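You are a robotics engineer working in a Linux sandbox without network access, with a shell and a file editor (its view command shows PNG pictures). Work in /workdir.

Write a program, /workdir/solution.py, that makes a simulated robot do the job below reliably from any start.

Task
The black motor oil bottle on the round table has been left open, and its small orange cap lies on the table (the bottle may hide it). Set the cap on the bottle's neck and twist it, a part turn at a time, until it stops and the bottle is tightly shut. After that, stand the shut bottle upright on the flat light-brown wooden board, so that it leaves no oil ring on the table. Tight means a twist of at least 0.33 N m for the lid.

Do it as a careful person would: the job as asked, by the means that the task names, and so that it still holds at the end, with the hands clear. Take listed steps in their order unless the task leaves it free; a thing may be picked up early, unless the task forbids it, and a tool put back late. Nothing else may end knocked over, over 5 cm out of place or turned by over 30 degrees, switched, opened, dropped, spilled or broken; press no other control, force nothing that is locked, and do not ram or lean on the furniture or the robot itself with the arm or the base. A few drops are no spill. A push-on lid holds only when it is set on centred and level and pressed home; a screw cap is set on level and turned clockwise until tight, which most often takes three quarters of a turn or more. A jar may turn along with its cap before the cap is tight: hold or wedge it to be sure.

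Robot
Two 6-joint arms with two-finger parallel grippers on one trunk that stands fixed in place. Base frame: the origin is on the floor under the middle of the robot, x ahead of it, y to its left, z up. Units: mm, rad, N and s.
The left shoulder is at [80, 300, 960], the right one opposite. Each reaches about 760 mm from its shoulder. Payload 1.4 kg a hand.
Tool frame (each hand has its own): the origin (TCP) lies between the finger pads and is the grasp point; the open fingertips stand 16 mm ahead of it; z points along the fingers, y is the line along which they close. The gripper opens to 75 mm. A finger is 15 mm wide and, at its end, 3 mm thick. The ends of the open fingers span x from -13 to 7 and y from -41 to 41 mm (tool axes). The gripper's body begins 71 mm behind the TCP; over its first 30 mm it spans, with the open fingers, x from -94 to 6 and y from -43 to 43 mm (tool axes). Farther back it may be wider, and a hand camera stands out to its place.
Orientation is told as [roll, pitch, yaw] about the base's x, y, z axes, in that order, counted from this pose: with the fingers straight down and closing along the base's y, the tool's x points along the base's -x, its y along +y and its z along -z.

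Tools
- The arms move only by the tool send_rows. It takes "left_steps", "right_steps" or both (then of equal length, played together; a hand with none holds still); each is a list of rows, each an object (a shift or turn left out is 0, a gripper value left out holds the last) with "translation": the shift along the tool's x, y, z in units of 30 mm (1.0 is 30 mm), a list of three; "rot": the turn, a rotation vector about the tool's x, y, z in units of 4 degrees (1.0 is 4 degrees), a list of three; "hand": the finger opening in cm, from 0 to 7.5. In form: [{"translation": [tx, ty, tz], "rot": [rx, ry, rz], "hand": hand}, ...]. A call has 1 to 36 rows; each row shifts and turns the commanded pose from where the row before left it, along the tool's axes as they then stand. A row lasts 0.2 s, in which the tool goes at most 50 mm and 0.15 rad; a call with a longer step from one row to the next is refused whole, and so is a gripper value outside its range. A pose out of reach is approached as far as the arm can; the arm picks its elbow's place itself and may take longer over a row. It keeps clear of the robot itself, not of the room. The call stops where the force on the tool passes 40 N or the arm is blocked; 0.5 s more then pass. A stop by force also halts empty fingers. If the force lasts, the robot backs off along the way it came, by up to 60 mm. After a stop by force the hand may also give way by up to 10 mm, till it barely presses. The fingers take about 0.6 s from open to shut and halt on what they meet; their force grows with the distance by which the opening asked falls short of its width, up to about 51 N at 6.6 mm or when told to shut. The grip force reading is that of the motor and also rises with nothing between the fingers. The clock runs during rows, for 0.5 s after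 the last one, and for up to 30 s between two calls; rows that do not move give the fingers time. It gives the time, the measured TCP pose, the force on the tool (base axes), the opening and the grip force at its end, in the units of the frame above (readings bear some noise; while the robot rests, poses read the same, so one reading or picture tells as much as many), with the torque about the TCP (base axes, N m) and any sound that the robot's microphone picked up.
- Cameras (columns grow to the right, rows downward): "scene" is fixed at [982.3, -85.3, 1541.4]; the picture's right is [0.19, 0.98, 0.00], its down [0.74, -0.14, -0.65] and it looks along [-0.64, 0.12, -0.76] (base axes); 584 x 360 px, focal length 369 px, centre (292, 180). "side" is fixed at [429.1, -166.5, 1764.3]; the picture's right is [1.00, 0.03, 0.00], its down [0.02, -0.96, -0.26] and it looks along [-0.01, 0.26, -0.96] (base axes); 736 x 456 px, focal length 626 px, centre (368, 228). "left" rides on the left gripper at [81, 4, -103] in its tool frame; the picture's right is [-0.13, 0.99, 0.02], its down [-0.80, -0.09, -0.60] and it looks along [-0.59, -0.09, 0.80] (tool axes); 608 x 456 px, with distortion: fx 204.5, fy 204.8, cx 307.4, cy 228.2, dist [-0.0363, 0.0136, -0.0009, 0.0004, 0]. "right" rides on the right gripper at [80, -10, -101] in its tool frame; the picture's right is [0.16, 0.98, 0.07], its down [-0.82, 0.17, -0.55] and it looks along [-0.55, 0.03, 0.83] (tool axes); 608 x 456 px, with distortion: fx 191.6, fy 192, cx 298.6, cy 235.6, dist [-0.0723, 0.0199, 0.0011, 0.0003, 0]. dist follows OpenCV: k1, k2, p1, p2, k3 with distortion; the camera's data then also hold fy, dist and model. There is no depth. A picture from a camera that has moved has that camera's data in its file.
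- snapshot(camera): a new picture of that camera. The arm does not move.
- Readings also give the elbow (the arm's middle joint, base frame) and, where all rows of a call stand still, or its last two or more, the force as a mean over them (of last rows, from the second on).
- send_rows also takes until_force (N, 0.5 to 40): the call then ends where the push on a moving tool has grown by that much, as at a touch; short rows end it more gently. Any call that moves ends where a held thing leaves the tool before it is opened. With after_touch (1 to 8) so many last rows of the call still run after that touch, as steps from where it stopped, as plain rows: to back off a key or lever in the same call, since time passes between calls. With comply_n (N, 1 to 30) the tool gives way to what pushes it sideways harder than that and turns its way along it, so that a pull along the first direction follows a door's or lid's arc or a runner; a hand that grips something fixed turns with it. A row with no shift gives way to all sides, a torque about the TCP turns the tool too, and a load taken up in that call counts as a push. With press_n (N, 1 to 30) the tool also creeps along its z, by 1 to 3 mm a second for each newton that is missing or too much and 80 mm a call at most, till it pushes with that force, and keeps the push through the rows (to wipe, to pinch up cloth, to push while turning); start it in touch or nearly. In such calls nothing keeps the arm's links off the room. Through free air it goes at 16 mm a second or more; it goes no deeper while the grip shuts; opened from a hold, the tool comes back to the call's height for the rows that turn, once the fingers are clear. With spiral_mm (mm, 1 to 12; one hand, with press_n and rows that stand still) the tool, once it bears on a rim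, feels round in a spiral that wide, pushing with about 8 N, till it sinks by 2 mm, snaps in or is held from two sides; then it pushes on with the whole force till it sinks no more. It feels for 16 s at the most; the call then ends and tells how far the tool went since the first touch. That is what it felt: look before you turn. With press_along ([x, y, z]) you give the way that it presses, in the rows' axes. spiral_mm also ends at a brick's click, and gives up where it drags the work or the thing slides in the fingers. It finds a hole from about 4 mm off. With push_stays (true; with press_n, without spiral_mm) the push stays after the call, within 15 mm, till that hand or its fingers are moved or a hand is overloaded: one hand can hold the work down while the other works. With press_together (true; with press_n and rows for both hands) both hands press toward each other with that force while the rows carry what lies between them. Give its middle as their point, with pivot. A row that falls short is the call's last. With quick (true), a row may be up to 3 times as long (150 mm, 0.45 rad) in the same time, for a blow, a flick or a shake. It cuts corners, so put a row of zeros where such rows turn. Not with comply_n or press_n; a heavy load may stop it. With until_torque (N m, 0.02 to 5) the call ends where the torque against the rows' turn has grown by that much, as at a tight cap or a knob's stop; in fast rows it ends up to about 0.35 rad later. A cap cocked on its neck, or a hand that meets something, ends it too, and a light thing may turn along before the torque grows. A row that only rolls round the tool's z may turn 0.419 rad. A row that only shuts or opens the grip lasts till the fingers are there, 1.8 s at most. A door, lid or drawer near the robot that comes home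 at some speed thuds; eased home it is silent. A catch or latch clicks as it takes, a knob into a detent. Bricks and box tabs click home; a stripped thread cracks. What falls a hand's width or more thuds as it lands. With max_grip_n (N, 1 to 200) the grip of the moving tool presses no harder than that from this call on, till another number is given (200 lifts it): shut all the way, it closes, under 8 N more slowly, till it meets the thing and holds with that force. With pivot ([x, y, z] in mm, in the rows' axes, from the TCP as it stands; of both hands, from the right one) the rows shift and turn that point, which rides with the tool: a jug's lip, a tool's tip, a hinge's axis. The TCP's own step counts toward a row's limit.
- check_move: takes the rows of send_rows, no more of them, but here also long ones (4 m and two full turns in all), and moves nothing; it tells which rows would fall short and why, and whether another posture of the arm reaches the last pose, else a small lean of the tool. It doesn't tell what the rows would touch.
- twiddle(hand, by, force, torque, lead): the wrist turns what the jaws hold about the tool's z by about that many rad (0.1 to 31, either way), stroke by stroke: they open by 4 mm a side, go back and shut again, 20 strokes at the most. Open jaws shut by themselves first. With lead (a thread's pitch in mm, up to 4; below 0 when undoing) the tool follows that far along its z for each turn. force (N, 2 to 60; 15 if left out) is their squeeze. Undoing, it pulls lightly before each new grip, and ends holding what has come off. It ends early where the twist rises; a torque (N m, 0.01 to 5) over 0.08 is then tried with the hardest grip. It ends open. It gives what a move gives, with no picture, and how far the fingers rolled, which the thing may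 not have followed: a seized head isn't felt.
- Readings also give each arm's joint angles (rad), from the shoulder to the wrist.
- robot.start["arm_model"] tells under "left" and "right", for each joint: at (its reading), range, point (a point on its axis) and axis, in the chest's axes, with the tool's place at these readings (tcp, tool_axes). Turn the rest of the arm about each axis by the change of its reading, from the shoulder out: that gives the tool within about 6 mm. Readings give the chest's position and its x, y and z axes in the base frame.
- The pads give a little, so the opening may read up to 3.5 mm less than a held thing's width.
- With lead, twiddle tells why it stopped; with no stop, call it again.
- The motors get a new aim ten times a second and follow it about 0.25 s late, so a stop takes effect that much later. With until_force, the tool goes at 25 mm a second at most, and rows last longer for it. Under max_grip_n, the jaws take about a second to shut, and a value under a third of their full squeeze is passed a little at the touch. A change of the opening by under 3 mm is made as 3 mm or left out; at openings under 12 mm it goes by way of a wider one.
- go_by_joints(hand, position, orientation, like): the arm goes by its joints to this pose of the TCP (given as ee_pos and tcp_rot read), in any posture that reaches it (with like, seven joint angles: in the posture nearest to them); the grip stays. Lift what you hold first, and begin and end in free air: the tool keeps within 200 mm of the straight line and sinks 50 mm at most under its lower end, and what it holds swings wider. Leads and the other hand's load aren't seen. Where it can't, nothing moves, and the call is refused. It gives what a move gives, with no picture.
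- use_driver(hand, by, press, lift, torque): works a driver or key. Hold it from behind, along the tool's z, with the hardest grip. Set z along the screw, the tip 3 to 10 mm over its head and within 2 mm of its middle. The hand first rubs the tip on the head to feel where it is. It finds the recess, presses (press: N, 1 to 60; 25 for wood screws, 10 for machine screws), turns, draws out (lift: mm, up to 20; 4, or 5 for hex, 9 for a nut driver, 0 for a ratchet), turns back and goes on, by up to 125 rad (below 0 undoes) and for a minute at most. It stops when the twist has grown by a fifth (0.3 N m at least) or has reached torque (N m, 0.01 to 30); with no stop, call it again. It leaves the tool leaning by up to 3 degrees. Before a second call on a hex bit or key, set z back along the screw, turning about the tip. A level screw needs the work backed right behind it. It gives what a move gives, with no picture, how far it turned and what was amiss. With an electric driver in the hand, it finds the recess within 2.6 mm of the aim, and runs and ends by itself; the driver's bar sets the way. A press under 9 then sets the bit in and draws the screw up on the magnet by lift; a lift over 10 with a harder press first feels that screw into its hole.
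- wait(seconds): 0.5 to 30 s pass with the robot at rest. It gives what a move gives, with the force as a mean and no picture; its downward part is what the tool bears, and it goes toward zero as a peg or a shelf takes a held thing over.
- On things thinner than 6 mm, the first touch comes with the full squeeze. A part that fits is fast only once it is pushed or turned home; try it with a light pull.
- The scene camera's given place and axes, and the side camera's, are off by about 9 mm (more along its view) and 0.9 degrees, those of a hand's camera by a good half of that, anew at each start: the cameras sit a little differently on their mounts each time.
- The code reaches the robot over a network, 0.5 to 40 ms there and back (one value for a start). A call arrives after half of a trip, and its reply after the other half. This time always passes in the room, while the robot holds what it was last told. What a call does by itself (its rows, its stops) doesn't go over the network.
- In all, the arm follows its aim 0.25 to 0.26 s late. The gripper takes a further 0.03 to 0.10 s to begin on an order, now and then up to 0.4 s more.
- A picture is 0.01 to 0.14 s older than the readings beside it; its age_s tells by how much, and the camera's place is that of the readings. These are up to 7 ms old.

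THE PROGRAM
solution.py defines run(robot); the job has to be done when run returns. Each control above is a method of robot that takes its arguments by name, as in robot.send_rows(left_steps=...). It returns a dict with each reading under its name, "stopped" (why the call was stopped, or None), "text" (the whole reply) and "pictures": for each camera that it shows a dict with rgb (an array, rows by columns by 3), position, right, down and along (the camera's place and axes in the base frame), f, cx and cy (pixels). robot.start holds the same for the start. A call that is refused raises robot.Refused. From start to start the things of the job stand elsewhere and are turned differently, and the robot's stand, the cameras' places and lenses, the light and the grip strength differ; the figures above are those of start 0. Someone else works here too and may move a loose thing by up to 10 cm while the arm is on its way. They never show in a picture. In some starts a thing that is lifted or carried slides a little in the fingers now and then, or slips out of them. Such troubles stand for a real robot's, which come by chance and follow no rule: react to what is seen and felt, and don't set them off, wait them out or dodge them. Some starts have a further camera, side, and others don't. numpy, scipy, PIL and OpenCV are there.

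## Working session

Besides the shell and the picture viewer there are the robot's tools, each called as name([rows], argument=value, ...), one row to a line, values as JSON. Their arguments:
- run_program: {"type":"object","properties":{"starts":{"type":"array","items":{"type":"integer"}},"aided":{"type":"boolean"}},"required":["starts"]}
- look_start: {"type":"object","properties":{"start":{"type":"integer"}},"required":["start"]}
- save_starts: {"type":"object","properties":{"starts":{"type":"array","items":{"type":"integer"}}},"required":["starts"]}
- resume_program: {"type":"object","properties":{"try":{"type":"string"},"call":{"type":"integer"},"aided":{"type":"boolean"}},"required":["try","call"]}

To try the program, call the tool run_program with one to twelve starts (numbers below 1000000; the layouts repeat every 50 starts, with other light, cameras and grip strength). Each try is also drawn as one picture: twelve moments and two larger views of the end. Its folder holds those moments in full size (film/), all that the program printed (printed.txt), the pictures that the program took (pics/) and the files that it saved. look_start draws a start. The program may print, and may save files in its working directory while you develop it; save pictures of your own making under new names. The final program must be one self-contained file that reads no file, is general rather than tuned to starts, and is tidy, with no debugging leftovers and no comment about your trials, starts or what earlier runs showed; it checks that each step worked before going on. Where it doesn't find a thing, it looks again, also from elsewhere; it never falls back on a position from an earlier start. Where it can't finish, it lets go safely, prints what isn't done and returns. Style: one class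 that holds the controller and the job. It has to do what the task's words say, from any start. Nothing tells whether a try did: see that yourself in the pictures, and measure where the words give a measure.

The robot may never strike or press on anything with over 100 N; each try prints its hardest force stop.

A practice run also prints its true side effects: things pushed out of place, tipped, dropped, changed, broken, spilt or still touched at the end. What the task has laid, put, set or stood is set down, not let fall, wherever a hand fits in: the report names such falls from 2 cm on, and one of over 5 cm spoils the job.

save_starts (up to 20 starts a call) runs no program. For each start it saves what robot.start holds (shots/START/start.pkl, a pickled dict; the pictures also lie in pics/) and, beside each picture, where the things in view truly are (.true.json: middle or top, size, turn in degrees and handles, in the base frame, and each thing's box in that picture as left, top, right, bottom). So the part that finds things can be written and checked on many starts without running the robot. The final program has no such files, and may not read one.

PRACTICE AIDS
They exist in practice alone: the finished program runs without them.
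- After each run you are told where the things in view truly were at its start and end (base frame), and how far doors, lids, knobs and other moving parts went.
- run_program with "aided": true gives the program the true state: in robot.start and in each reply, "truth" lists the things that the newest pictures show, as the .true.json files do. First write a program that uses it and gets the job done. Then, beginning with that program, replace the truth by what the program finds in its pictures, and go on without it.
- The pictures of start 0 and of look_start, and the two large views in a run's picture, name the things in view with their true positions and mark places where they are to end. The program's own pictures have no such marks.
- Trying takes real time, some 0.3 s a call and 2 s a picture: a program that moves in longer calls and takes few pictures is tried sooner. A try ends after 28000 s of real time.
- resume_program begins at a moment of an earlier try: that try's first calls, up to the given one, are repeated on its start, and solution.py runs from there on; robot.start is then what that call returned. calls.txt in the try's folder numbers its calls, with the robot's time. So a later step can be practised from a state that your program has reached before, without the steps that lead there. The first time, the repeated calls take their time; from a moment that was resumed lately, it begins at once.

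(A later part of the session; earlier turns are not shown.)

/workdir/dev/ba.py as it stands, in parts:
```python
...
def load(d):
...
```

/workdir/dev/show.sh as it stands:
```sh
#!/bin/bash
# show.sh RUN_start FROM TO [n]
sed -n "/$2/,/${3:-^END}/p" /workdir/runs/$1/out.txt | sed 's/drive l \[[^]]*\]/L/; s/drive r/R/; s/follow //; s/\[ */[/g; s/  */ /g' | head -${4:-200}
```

```bash
cd /workdir/dev; ./show.sh 023_start12 stand_on_board END 40; echo; ./show.sh 023_start19 take_bottle take_cap 60; echo;  ./show.sh 023_start19 stand_on_board END 70
```

```text
#144 t=318 stand_on_board
 145 L d[-0.3 -2.5 0. ] Mz=-0.05,0.03 mouth[0. -0.1 -18.1]ax[0.1 0.2] cap@[547 210 950]y81t0 e[8 8 -2]
 146 le board 0.85 board@[580 -77 747]y-55t0 e[12 4 -2]+0 mouth[0. -0.1 -18.2]ax[0.1 0.2]
#146 t=322 carry_bottle [592 -73 757]
 147 L d[-1.6 -2.2 -0.7] Mz=-0.03,-0.03 mouth[0. -0.1 -18.2]ax[0.1 0.2] cap@[547 210 950]y81t0 e[8 8 -1]
 148 R [552 211 918] d[-2.9 -3.7 -14.7] bottle@[541 205 877]y37t2 e[10 6 2]+1 W=5.5
 151 look_at_load bottle@[541 205 877]y37t2 e[10 6 0]+1
 152 R [553 211 920] d[0.4 -0.4 6.2] bottle@[546 210 900]y37t2 e[10 6 0]+1 W=6.7
 153 R [587 -72 920] d[-3.7 -1.2 10.3] bottle@[579 -79 903]y-37t3 e[10 5 1]+1 W=6.7
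 154 L d[1. -0.9 -1. ] Mz=-0.05,0.05 mouth[0. -0.1 -18.2]ax[0.1 0.2] cap@[574 -81 1007]y6t3 e[12 7 2]
 155 le board 0.80 board@[580 -77 747]y-55t0 e[12 4 -2]+0 mouth[0. -0.1 -18.2]ax[0.1 0.2]
#155 t=341 lower_bottle [592 -73 757]
 158 look_at_load bottle@[579 -79 903]y-37t3 e[12 5 -2]+1
 159 R [588 -72 897] d[-4.3 -2.2 10.8] bottle@[577 -81 881]y-37t1 e[12 6 -3]+1 W=6.7
 160 R [588 -72 899] d[-6.4 -1.8 0.1] bottle@[574 -80 872]y-35t2 e[11 5 -3]+0
#160 t=346 release_bottle
 161 grip r 75 -> 74.8 g=0.0
 !162 right hand out of reach, approached as far as the arm can: row 10 (row 10: the arm would meet the other arm; short by 8.0 mm and 0.017 rad)
Looking again, as the right arm stopped: out of reach.
#162 t=350 free_hands
 166 grip l 75 -> 74.8 g=0.1
 166 L d[0.1 0.5 0. ] Mz=0.0,-0.03 mouth[0. -0.1 -18.1]ax[0.1 0.3] cap@[571 -81 975]y8t0 e[12 4 -2]
 167 grip r 75 -> 74.8 g=0.1
 167 R [544 -48 926] d[0.1 -0.4 -0.8] 
#167 t=356 survey
 168 L d[1.4 -1. 0. ] Mz=0.04,0.0 mouth[0. -0.1 -18.1]ax[0.1 0.3] cap@[571 -81 975]y8t0 e[12 4 -2]
 169 R [350 -290 1025] d[0.1 -0.5 0.3] 
 174 L d[-2.1 2.3 -1. ] Mz=-0.03,-0.04 mouth[0. -0.1 -18.1]ax[0.1 0.3] cap@[571 -81 975]y8t0 e[12 4 -2]
 175 R [420 -200 1025] d[-0.2 -1.4 -0.8] 
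 177 find bottle True [0.79, 0.58, 0.78, 0.62, 0.45, 0.44] bottle@[571 -81 871]y-34t0 e[10 2 -1]-8
 177 find table True [0.71, 0.68, 0.74, 0.73, 0.81, 0.76] 
 177 find board True [0.75, 0.91, 0.89, 0.94, 0.82, 0.65] board@[580 -77 747]y-55t0 e[12 6 -3]+1
The bottle is tightly shut and stands on the board.
END 374.9 bottle@[571 -81 871]y-34t0 e[10 2 -2]-8 cap@[571 -81 975]y8t0 e[10 2 -1] board@[580 -77 747]y-55t0 e[12 6 -3]+1 cpu 35

#12 t=15 take_bottle
 13 L d[-0.7 0.9 0.2] 
 14 R [411 -11 903] d[-0.4 -1.4 -2.1] 
 15 ri bottle 0.72 bottle@[481 28 833]y26t0 e[0 -3 -5]+0 
 16 R [431 2 884] d[-0.8 -1.8 0.7] 
 17 ri bottle 0.89 bottle@[481 28 833]y26t0 e[0 -2 -3]+0 
 18 R [475 23 849] d[0.1 0.4 0.3] 
 19 grip r 0 -> 61.8 g=50.9
 19 choose_spot 2 [550 180 718] 30
#19 t=46 carry_bottle [550 180 718]
 20 L d[-1.7 0.6 -0.3] 
 !21 stopped in row 10 (right hand): the held thing left the tool; the commanded pose is now the measured one
Looking again, as the right arm stopped: stopped in row 10 (right hand): the held thing left the tool; the commanded pose is now the measured one.
#21 t=51 free_hands
 25 grip l 75 -> 75.0 g=0.1
 25 L d[0. 0.1 -0. ] 
 26 grip r 75 -> 75.0 g=0.0
 27 R [417 -6 956] d[0.1 1. -0.7] 
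#27 t=60 survey
 28 L d[-0.2 -0.4 -1.4] 
 29 R [350 -290 1025] d[0.3 0.9 0.4] 
 34 L d[0.4 0.9 -0.3] 
 35 R [420 -200 1025] d[-0.8 -0.2 -1.2] 
 37 find bottle True [0.92, 0.56, 0.84, 0.49, 0.55, 0.69] bottle@[477 26 833]y29t0 e[-1 -4 -3]+0
 37 find table True [0.72, 0.34, 0.74, 0.64, 0.78, 0.79] 
 37 find board True [0.96, 0.56, 0.81, 0.58, 0.82] board@[558 -112 734]y119t0 e[1 3 -3]+0
 37 find cap True [0.94, 0.89, 0.94, 0.94, 0.9, 0.88] cap@[620 42 732]y-29t0 e[0 0 -2]
#37 t=74 take_bottle
 38 L d[1.5 0.9 1.5] 
 39 R [410 -14 899] d[0.1 -1.2 -1.5] 
 40 ri bottle 0.94 bottle@[477 26 833]y29t0 e[0 -2 -3]-0 
 41 R [429 -2 884] d[-0.6 -1.4 -1.5] 
 42 ri bottle 0.91 bottle@[477 26 833]y29t0 e[1 -2 -3]-0 
 43 R [472 21 848] d[-1.4 2.7 -0.2] 
 44 grip r 0 -> 61.8 g=51.4
 44 choose_spot 2 [550 180 718] 30
#44 t=104 carry_bottle [550 180 718]
 45 L d[-0.8 -0.7 -0.1] 
 46 R [471 24 873] d[-3.6 1. -7.3] bottle@[471 27 848]y30t2 e[1 1 -1]-0 W=5.0
 49 look_at_load bottle@[471 27 848]y30t2 e[0 -1 -3]-0
 50 R [473 24 876] d[0.3 0.9 3. ] bottle@[476 30 862]y29t1 e[1 -2 -4]-0 W=5.8
 51 R [547 177 876] d[2.9 1. 14.7] bottle@[550 183 873]y30t2 e[3 -1 -3]-0 W=5.8
#51 t=115 lower_bottle [550 180 718]
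 54 look_at_load bottle@[550 183 873]y30t2 e[0 -1 -3]+0
 55 R [550 177 848] d[1.8 1.4 12.4] bottle@[551 183 843]y30t2 e[1 -1 -3]-0 W=5.8
 56 R [550 177 850] d[-1.4 -1.1 -1.4] bottle@[548 180 833]y30t0 e[0 -1 -5]-0
#56 t=119 release_bottle
 57 grip r 75 -> 74.8 g=0.1
 58 R [488 141 899] d[0.2 -0.9 -4.4] 
 59 ri bottle 0.91 bottle@[547 180 833]y30t0 e[2 -1 -3]-1 
 60 R [350 -290 1025] d[-0. 0.4 -1.2] 
#60 t=132 take_cap
#69 t=157 take_bottle
 71 L d[-1.6 -0.3 -1.1] cap@[328 381 1013]y-28t7 e[0 -1 -2]
 72 R [483 142 900] d[0.1 -0.2 0.7] 
 73 ri bottle 0.92 bottle@[547 180 833]y30t0 e[2 -1 -2]-1 
 74 R [501 152 884] d[-1.3 0.3 -0. ] 
 75 ri bottle 0.91 bottle@[547 180 833]y30t0 e[3 -2 -3]-1 
 76 R [544 175 849] d[-2.9 1.2 2.7] 
 77 grip r 0 -> 61.8 g=50.3

#152 t=346 stand_on_board
 153 L d[-1.3 -0. -0.1] Mz=0.03,-0.03 mouth[0.1 0. -19.4]ax[0. 0.3] cap@[550 179 937]y42t0 e[-2 1 -3]
 154 le board 0.94 board@[558 -112 734]y119t0 e[1 4 -4]+0 mouth[0.1 0. -19.4]ax[0. 0.3]
#154 t=351 carry_bottle [559 -108 743]
 155 L d[-1.2 -0.1 -0.1] Mz=-0.04,-0.01 mouth[0.1 0. -19.4]ax[0. 0.3] cap@[550 179 937]y42t0 e[-2 1 -3]
 !156 stopped in row 13 (right hand): the held thing left the tool; the commanded pose is now the measured one
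Looking again, as the right arm stopped: stopped in row 13 (right hand): the held thing left the tool; the commanded pose is now the measured one.
#156 t=356 free_hands
 160 grip l 75 -> 74.8 g=0.0
 160 L d[0.2 -0.2 -0.2] Mz=0.0,0.07 mouth[0.1 0. -19.4]ax[0. 0.3] cap@[540 172 937]y43t0 e[23 19 -4]
 161 grip r 75 -> 75.0 g=0.1
 162 R [486 139 973] d[0.1 0.1 -3.7] 
#162 t=365 survey
 163 L d[0.3 -0.9 -1. ] Mz=0.06,0.03 mouth[0.1 0. -19.4]ax[0. 0.3] cap@[540 172 937]y43t0 e[23 19 -4]
 164 R [350 -290 1025] d[-2.4 0.6 -1.6] 
 169 L d[-1.6 0.5 -1.1] Mz=-0.07,-0.07 mouth[0.1 0. -19.4]ax[0. 0.3] cap@[540 172 937]y43t0 e[23 19 -4]
 170 R [420 -200 1025] d[0.3 -2.4 -1.3] 
 172 find bottle True [0.94, 0.96, 0.98, 0.71, 0.66, 0.7] bottle@[540 172 833]y30t0 e[0 0 -3]-0
 172 find table True [0.74, 0.38, 0.73, 0.65, 0.69, 0.74] 
 172 find board True [0.95, 0.66, 0.89, 0.76, 0.76, 0.88] board@[558 -112 734]y119t0 e[2 1 -4]+1
#172 t=380 stand_on_board
#172 t=380 take_bottle
 173 L d[0.4 0.4 0.1] Mz=0.06,-0.02 mouth[0.1 0. -19.4]ax[0. 0.3] cap@[540 172 937]y43t0 e[0 1 -4]
 174 R [474 135 898] d[0.5 -1.6 0.8] 
 175 ri bottle 0.91 bottle@[540 172 833]y30t0 e[1 0 -3]-0 mouth[0.1 0. -19.4]ax[0. 0.3]
 176 R [493 145 884] d[-1.6 0.8 0.7] 
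 177 ri bottle 0.90 bottle@[540 172 833]y30t0 e[1 -1 -3]-0 mouth[0.1 0. -19.4]ax[0. 0.4]
 178 R [536 168 848] d[-2.2 1.8 2.8] 
 179 grip r 0 -> 61.8 g=50.9
 180 L d[0.5 0.8 0.6] Mz=0.08,0.05 mouth[0.1 0. -19.4]ax[0. 0.4] cap@[540 173 937]y43t0 e[0 0 -4]
 181 le board 0.87 board@[558 -112 734]y119t0 e[1 1 -4]+1 mouth[0.1 0. -19.4]ax[0. 0.4]
#181 t=407 carry_bottle [560 -111 743]
 182 L d[0.7 0.3 0.6] Mz=0.04,0.07 mouth[0.1 0. -19.4]ax[0. 0.4] cap@[540 173 937]y43t0 e[1 -1 -4]
 183 R [536 168 901] d[0.8 -0.7 -0.6] bottle@[539 171 879]y31t1 e[3 0 0]-1 W=5.8
 186 look_at_load bottle@[539 171 879]y31t1 e[1 1 -4]-0
 187 R [537 167 905] d[1.4 -1. 2.2] bottle@[542 171 886]y30t1 e[1 0 -4]-1 W=5.8
 188 R [554 -109 905] d[-0. -0.6 2.5] bottle@[561 -112 892]y-40t2 e[-1 0 -10]-0 W=5.8
 189 L d[-0.8 0.3 -0.8] Mz=-0.01,0.02 mouth[0.1 0. -19.4]ax[0. 0.4] cap@[557 -111 996]y-28t2 e[2 0 -11]
 190 le board 0.75 board@[558 -112 734]y119t0 e[1 1 -4]+1 mouth[0.1 0. -19.4]ax[0. 0.4]
#190 t=426 lower_bottle [559 -111 743]
 193 look_at_load bottle@[561 -112 892]y-40t2 e[1 -1 -5]-1
 194 R [552 -108 872] d[-1.2 -1.6 5.7] bottle@[558 -113 862]y-41t2 e[1 0 -4]-0 W=5.8
 195 R [552 -108 874] d[-1.2 -0.6 -0.6] bottle@[557 -110 858]y-40t0 e[1 -2 -5]-0
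#195 t=431 release_bottle
 196 grip r 75 -> 74.8 g=0.1
 197 R [500 -62 925] d[-0.4 -1.2 0.2] 
 198 ri bottle 0.90 bottle@[556 -110 858]y-39t0 e[1 1 -5]-0 mouth[0.1 0. -19.4]ax[0. 0.4]
#198 t=436 survey
 199 L d[0.4 0.6 -0.9] Mz=0.06,-0.02 mouth[0.1 0. -19.4]ax[0. 0.4] cap@[556 -110 962]y-27t0 e[1 1 -5]
 200 R [350 -290 1025] d[-0.5 -0.6 1.1] 
 205 L d[-3.1 1.5 -1.6] Mz=-0.1,-0.02 mouth[0.1 0. -19.4]ax[0. 0.4] cap@[556 -110 962]y-27t0 e[1 1 -5]
 206 R [420 -200 1025] d[0. -2.5 -0.2] 
 208 find bottle True [0.83, 0.62, 0.87, 0.7, 0.71, 0.93] bottle@[556 -110 858]y-39t0 e[2 1 -5]-1
 208 find table True [0.75, 0.53, 0.73, 0.75, 0.63, 0.8] 
 208 find board True [0.76, 0.67, 0.93, 0.93, 0.7, 0.85] board@[558 -112 734]y119t0 e[3 3 -4]+0
The bottle is tightly shut and stands on the board.
END 453.8 bottle@[556 -110 858]y-39t0 e[2 2 -5]-1 cap@[556 -110 962]y-27t0 e[2 2 -6] board@[558 -112 734]y119t0 e[3 3 -4]+0 cpu 59
```

View /workdir/runs/023_start19/film.png

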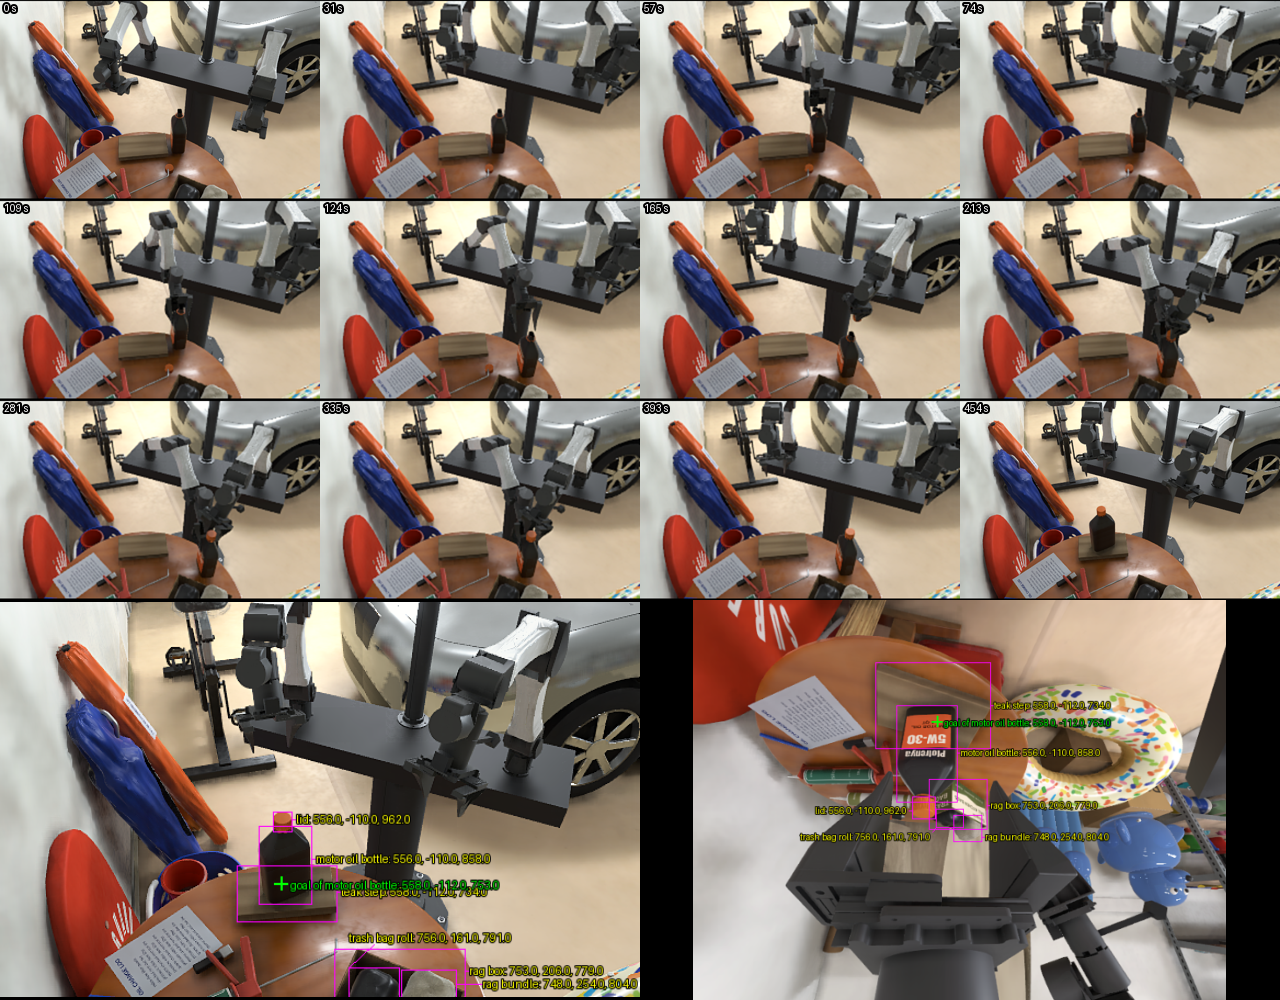

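```bash
cd /workdir/dev; for s in 19 4; do ./show.sh 023_start$s take_cap twist_cap 70 | grep -E 'cap@|#' | cut -c1-130; echo; done
```

```text
#60 t=132 take_cap
 64 le cap 0.79 cap@[620 42 732]y-29t0 e[0 0 -3] 
 66 le cap 0.75 cap@[620 42 732]y-29t0 e[0 0 -3] 
 69 L d[-0.9 -0.2 -6.9] cap@[588 59 792]y-29t1 e[-1 -2 -2]
#69 t=157 take_bottle
 71 L d[-1.6 -0.3 -1.1] cap@[328 381 1013]y-28t7 e[0 -1 -2]
#77 t=184 seat_cap
 78 L d[-0.2 0.3 1.1] Mz=-0.07,0.01 mouth[0. 0.5 26.1]ax[-0.2 -0.3] cap@[547 182 983]y-30t1 e[1 -1 -4]
 79 le cap 0.97 cap@[547 182 983]y-30t1 e[0 -1 -4] mouth[-1.7 2.6 26.9]ax[-0.5 -0.2]
 80 L d[0.9 -1.4 2. ] Mz=0.09,-0.06 mouth[0.2 -1.8 27. ]ax[-0.1 0.1] cap@[548 180 983]y-74t1 e[-1 -1 -3]
 81 le cap 0.96 cap@[548 180 983]y-74t1 e[0 1 -3] mouth[1.8 -0.7 27. ]ax[-0.2 0.4]
 82 L d[0.3 0.6 -2.2] Mz=-0.04,-0.06 mouth[-4.5 0.4 7.9]ax[-6. -0.3] cap@[541 179 963]y-55t6 e[1 0 -3]
 83 le cap 0.96 cap@[541 179 963]y-55t6 e[1 -2 -3] mouth[-5.4 -1.3 8.2]ax[-6.2 -0.7]
 84 L d[-2.2 -0.3 0.8] Mz=0.02,-0.06 mouth[-6.3 -1. -1.2]ax[-5.7 -0.3] cap@[541 177 955]y-55t5 e[1 -2 -4] W=5.8
 85 L d[-1.9 -3.5 1.3] Mz=0.04,-0.02 mouth[-1.6 4.6 -0.7]ax[-5.4 0.3] cap@[543 183 955]y-56t4 e[0 -1 -3] W=5.8
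 86 L d[-8. 4.3 -3.6] Mz=-0.04,-0.01 mouth[0.2 -0.7 -5.7]ax[-4.3 -1.3] cap@[548 179 950]y-55t4 e[0 -2 -4] W=5.8
 87 L d[-0.5 0.6 -4.4] Mz=0.05,-0.04 mouth[-0.1 0.3 -10.4]ax[0.3 -1.2] cap@[548 180 945]y-55t2 e[0 -2 -3] W=5.8
 88 L d[-0.4 0.5 -0.8] Mz=0.05,0.03 mouth[-0.6 -0.3 -16.8]ax[0.5 0.3] cap@[549 180 940]y-55t0 e[-1 -2 -5] W=5.8
 89 le cap 0.97 cap@[549 180 940]y-55t0 e[-1 0 -5] mouth[0.7 1.2 -16.9]ax[-0. 1.5]
 90 L d[0.2 -0. 0.4] Mz=0.03,-0.03 mouth[0.9 1.1 -16.5]ax[-0. 1.6] cap@[549 180 940]y-55t0 e[0 0 -4] W=5.8
 91 L d[0.2 -0.4 0.1] Mz=0.05,-0.01 mouth[0.8 0.9 -16.7]ax[0.3 1.1] cap@[549 180 940]y-73t0 e[0 0 -4] W=5.8
 92 L d[-0. -0.7 0.8] Mz=0.01,0.05 mouth[0.5 0.5 -16. ]ax[0.2 1.1] cap@[550 180 940]y-74t0 e[-1 -1 -4]
 94 L d[1.7 -1.5 1.1] Mz=0.04,0.02 mouth[-0. 0. -18.]ax[0. 0.] cap@[549 180 940]y-74t0 e[0 -2 -6]
 95 le cap 0.96 cap@[549 180 940]y-74t0 e[-1 0 -3] mouth[0. 0. -16.4]ax[-0.2 0.7]
#95 t=221 twist_cap

#43 t=98 take_cap
 46 le cap 0.72 cap@[520 135 730]y-93t0 e[-12 11 7] 
 48 le cap 0.73 cap@[520 135 730]y-93t0 e[-12 11 7] 
 51 L d[-2.2 0.5 -3.1] cap@[490 145 796]y-94t0 e[-13 12 8]
#51 t=116 seat_cap
 52 L d[-1.8 -0.1 -1.2] Mz=-0.07,0.0 mouth[-1.6 1. 23.8]ax[-0. -0.7] cap@[423 32 977]y-103t1 e[-11 11 9]
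 53 le cap 0.88 cap@[423 32 977]y-103t1 e[-11 10 8] mouth[-2.1 0. 22.9]ax[-0.5 -0.8]
 54 L d[0.1 0.2 -1.4] Mz=0.01,-0.06 mouth[0.4 0.2 23.5]ax[-0.4 -0.1] cap@[414 32 977]y-149t1 e[-9 11 6]
 55 le cap 0.91 cap@[414 32 977]y-149t1 e[-8 10 6] mouth[1.1 -0.9 23.4]ax[-0.2 0.2]
 56 L d[-0.2 -1. -1.8] Mz=-0.04,0.0 mouth[-5.6 -0.7 8.2]ax[-6. -0.3] cap@[408 29 961]y-129t6 e[-8 9 7]
 57 le cap 0.91 cap@[408 29 961]y-129t6 e[-9 9 7] mouth[-6.5 -0.4 8.4]ax[-6.2 -0.1]
 58 L d[-1.7 0.2 0.1] Mz=-0.01,-0.05 mouth[-5.4 -0.8 -1.9]ax[-6. -0.2] cap@[409 27 952]y-128t6 e[-9 9 6] W=5.3
 59 L d[-0.2 -5.1 0.9] Mz=0.07,-0.01 mouth[-0.9 2.1 -1. ]ax[-5.3 1.1] cap@[411 31 952]y-129t5 e[-9 10 7] W=5.3
 60 L d[-8.5 3.9 -0.2] Mz=-0.03,-0.02 mouth[0.1 -1.4 -2.3]ax[-5.3 -1. ] cap@[414 28 952]y-129t6 e[-8 10 5] W=5.3
 61 L d[-0.5 -9.3 -0. ] Mz=0.05,-0.03 mouth[1.6 2. -1.9]ax[-5.1 0.9] cap@[413 32 951]y-129t5 e[-8 10 7] W=5.3
 62 L d[-11.1 5.8 -2.7] Mz=-0.07,-0.01 mouth[0.7 -0.4 -5. ]ax[-4.9 -1.9] cap@[415 29 949]y-129t6 e[-9 9 6] W=5.3
 63 L d[-1.4 1.4 -2.6] Mz=-0.01,-0.07 mouth[0.3 0.8 -8.5]ax[-0.4 -0.9] cap@[414 31 945]y-128t2 e[-9 10 6] W=5.3
 64 L d[-0.8 -0.2 -0.2] Mz=-0.03,-0.02 mouth[-0.2 0.2 -16.2]ax[0.1 -0.3] cap@[415 31 938]y-129t0 e[-10 9 6] W=5.3
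 65 le cap 0.86 cap@[415 31 938]y-129t0 e[-8 10 6] mouth[1.1 0. -15.9]ax[0.1 0.4]
 66 L d[-0.3 -0.2 0. ] Mz=-0.03,0.06 mouth[0.8 0.1 -15.9]ax[0.2 0.3] cap@[415 31 938]y-129t0 e[-9 9 6] W=5.3
 67 L d[-0.6 0.3 -0.3] Mz=0.07,-0.07 mouth[0.8 0.3 -16.3]ax[0.2 -0.1] cap@[415 31 937]y-149t0 e[-9 10 7] W=5.3
 68 L d[-0.1 -0.9 0.2] Mz=0.04,0.09 mouth[0.4 -0.3 -16. ]ax[0.2 -0.2] cap@[415 31 937]y-149t0 e[-9 9 7]
 70 L d[0.2 -1.7 -2.1] Mz=0.08,0.05 mouth[0. 0. -18.]ax[-0. 0.] cap@[415 31 937]y-149t0 e[-9 9 5]
 71 le cap 0.86 cap@[415 31 937]y-149t0 e[-9 10 7] mouth[0. 0.1 -15.9]ax[0.1 0.3]
#71 t=158 twist_cap
```

```bash
cd /workdir/dev; ./show.sh 023_start1 stand_on_board END 70 | cut -c1-110; python3 - <<'E'
import pickle
L=pickle.load(open('/workdir/runs/023_start19/log.pkl','rb'))
for i in (20,21,22,155,156,157):
    r=L[i][2]; print(i,L[i][0],r['right_ee_pos'],r['right_gripper_width'],r['right_grasp_force'],r['right_ft_force'],[ (t['centre'],t['tilt']) for t in r.get('truth',[]) if 'bottle' in t['name']], [l for l in r['text'].split('\n') if 'heard' in l or 'sound' in l])
E
cat ../runs/023_start19/calls.txt | head -30
```

```text
#106 t=235 stand_on_board
 107 L d[-0.7 1.3 -0.6] Mz=-0.07,0.01 mouth[-0.1 0. -18. ]ax[0.1 -0.2] cap@[493 32 940]y-51t0 e[1 5 3]
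 108 le board 0.61 board@[611 -46 737]y46t0 e[2 3 0]+0 mouth[-0.1 0. -18. ]ax[0.1 -0.2]
#108 t=241 carry_bottle [613 -43 749]
 109 L d[-1.5 0.5 -0.9] Mz=-0.07,-0.02 mouth[-0.1 0. -18. ]ax[0.1 -0.2] cap@[493 32 940]y-51t0 e[0 5 3]
 110 R [490 30 904] d[1.5 -4.2 -1.8] bottle@[492 27 878]y-162t1 e[3 3 6]+0 W=5.0
 113 look_at_load bottle@[492 27 878]y-162t1 e[1 2 0]+1
 114 R [492 31 910] d[2.2 -2.5 1.9] bottle@[495 31 888]y-162t1 e[1 1 0]+1 W=5.2
 115 R [613 -48 910] d[1.5 -4. 7.1] bottle@[615 -45 896]y-136t2 e[0 -2 -3]+1 W=5.2
 116 L d[-0.6 2.3 -0.3] Mz=-0.04,-0.06 mouth[-0.1 0. -18. ]ax[0.1 -0.2] cap@[616 -47 1000]y-26t2 e[-2 -2 -2]
 117 le board 0.95 board@[611 -46 737]y46t0 e[2 2 0]+0 mouth[-0.1 0. -18. ]ax[0.1 -0.2]
#117 t=257 lower_bottle [613 -44 749]
 120 look_at_load bottle@[615 -45 896]y-136t2 e[2 0 -2]+1
 121 R [611 -50 881] d[0.6 -3.4 6.1] bottle@[612 -47 867]y-136t1 e[2 0 -2]+2 W=5.2
 122 R [611 -50 883] d[-2.9 -4.8 -3. ] bottle@[609 -49 862]y-135t1 e[1 0 -5]+1
#122 t=262 release_bottle
 123 grip r 75 -> 74.9 g=0.0
 124 R [562 -101 932] d[-0.6 -2.7 -1.6] 
 125 ri bottle 0.88 bottle@[606 -48 861]y-136t0 e[3 -2 -1]+2 mouth[-0.1 0. -18. ]ax[0.1 -0.2]
#125 t=266 survey
 126 L d[1.1 1.6 -0.4] Mz=0.06,-0.05 mouth[-0.1 0. -18. ]ax[0.1 -0.2] cap@[606 -48 965]y-26t0 e[3 -2 0]
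 127 R [350 -290 1025] d[-2.4 -1.3 0.9] 
 132 L d[-1.1 2.7 -2.8] Mz=-0.03,0.0 mouth[-0.1 0. -18. ]ax[0.1 -0.2] cap@[606 -48 965]y-26t0 e[3 -2 0]
 133 R [420 -200 1025] d[-1.5 -3.5 -0.5] 
 135 find bottle True [0.75, 0.74, 0.51, 0.84, 0.5, 0.97] bottle@[606 -48 861]y-136t0 e[2 2 -2]+0
 135 find table True [0.77, 0.74, 0.81, 0.68, 0.61, 0.81] 
 135 find board True [0.91, 0.98, 0.9, 0.95, 0.97, 0.9] board@[611 -46 737]y46t0 e[1 2 -3]+0
The bottle is tightly shut and stands on the board.
END 283.8 bottle@[606 -48 861]y-136t0 e[2 2 -4]+0 cap@[606 -48 965]y-26t0 e[2 2 -3] board@[611 -46 737]y46t0 e
20 send_rows [478.4, 29.5, 853.9] 61.8 50.5 [-3.2, -2.4, 0.2] [([480.0, 29.0, 833.0], 1)] []
21 send_rows [486.4, 35.0, 920.2] 22.0 50.4 [0.4, -0.2, 0.1] [([476.0, 26.0, 833.0], 0)] []
22 wait [486.4, 35.0, 920.3] 22.0 51.2 [-0.4, 0.0, 0.1] [([476.0, 26.0, 833.0], 0)] []
155 send_rows [542.1, 180.2, 860.1] 61.8 51.1 [0.4, -0.4, 0.3] [([549.0, 179.0, 833.0], 0)] []
156 send_rows [547.0, 182.6, 940.0] 34.1 50.7 [-3.1, -3.3, -0.1] [([540.0, 172.0, 833.0], 1)] []
157 wait [547.3, 182.1, 940.0] 34.1 50.5 [-0.5, -0.5, -0.1] [([540.0, 172.0, 833.0], 0)] []
1 3.3 s send_rows
2 6.2 s send_rows
3 7.3 s send_rows
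4 8.4 s send_rows
5 8.4 s snapshot
6 8.4 s snapshot
7 8.4 s snapshot
8 8.4 s snapshot
9 12.8 s send_rows
10 15.3 s send_rows
11 15.3 s snapshot
12 15.3 s snapshot
13 30.8 s send_rows
14 39.0 s send_rows
15 39.0 s snapshot
16 40.9 s send_rows
17 40.9 s snapshot
18 44.6 s send_rows
19 45.7 s send_rows
20 47.5 s send_rows
21 51.0 s send_rows
22 53.0 s wait
23 53.7 s go_by_joints
24 54.4 s go_by_joints
25 55.3 s send_rows
26 56.6 s send_rows
27 60.1 s send_rows
28 61.2 s send_rows
29 66.8 s send_rows
30 66.8 s snapshot
```

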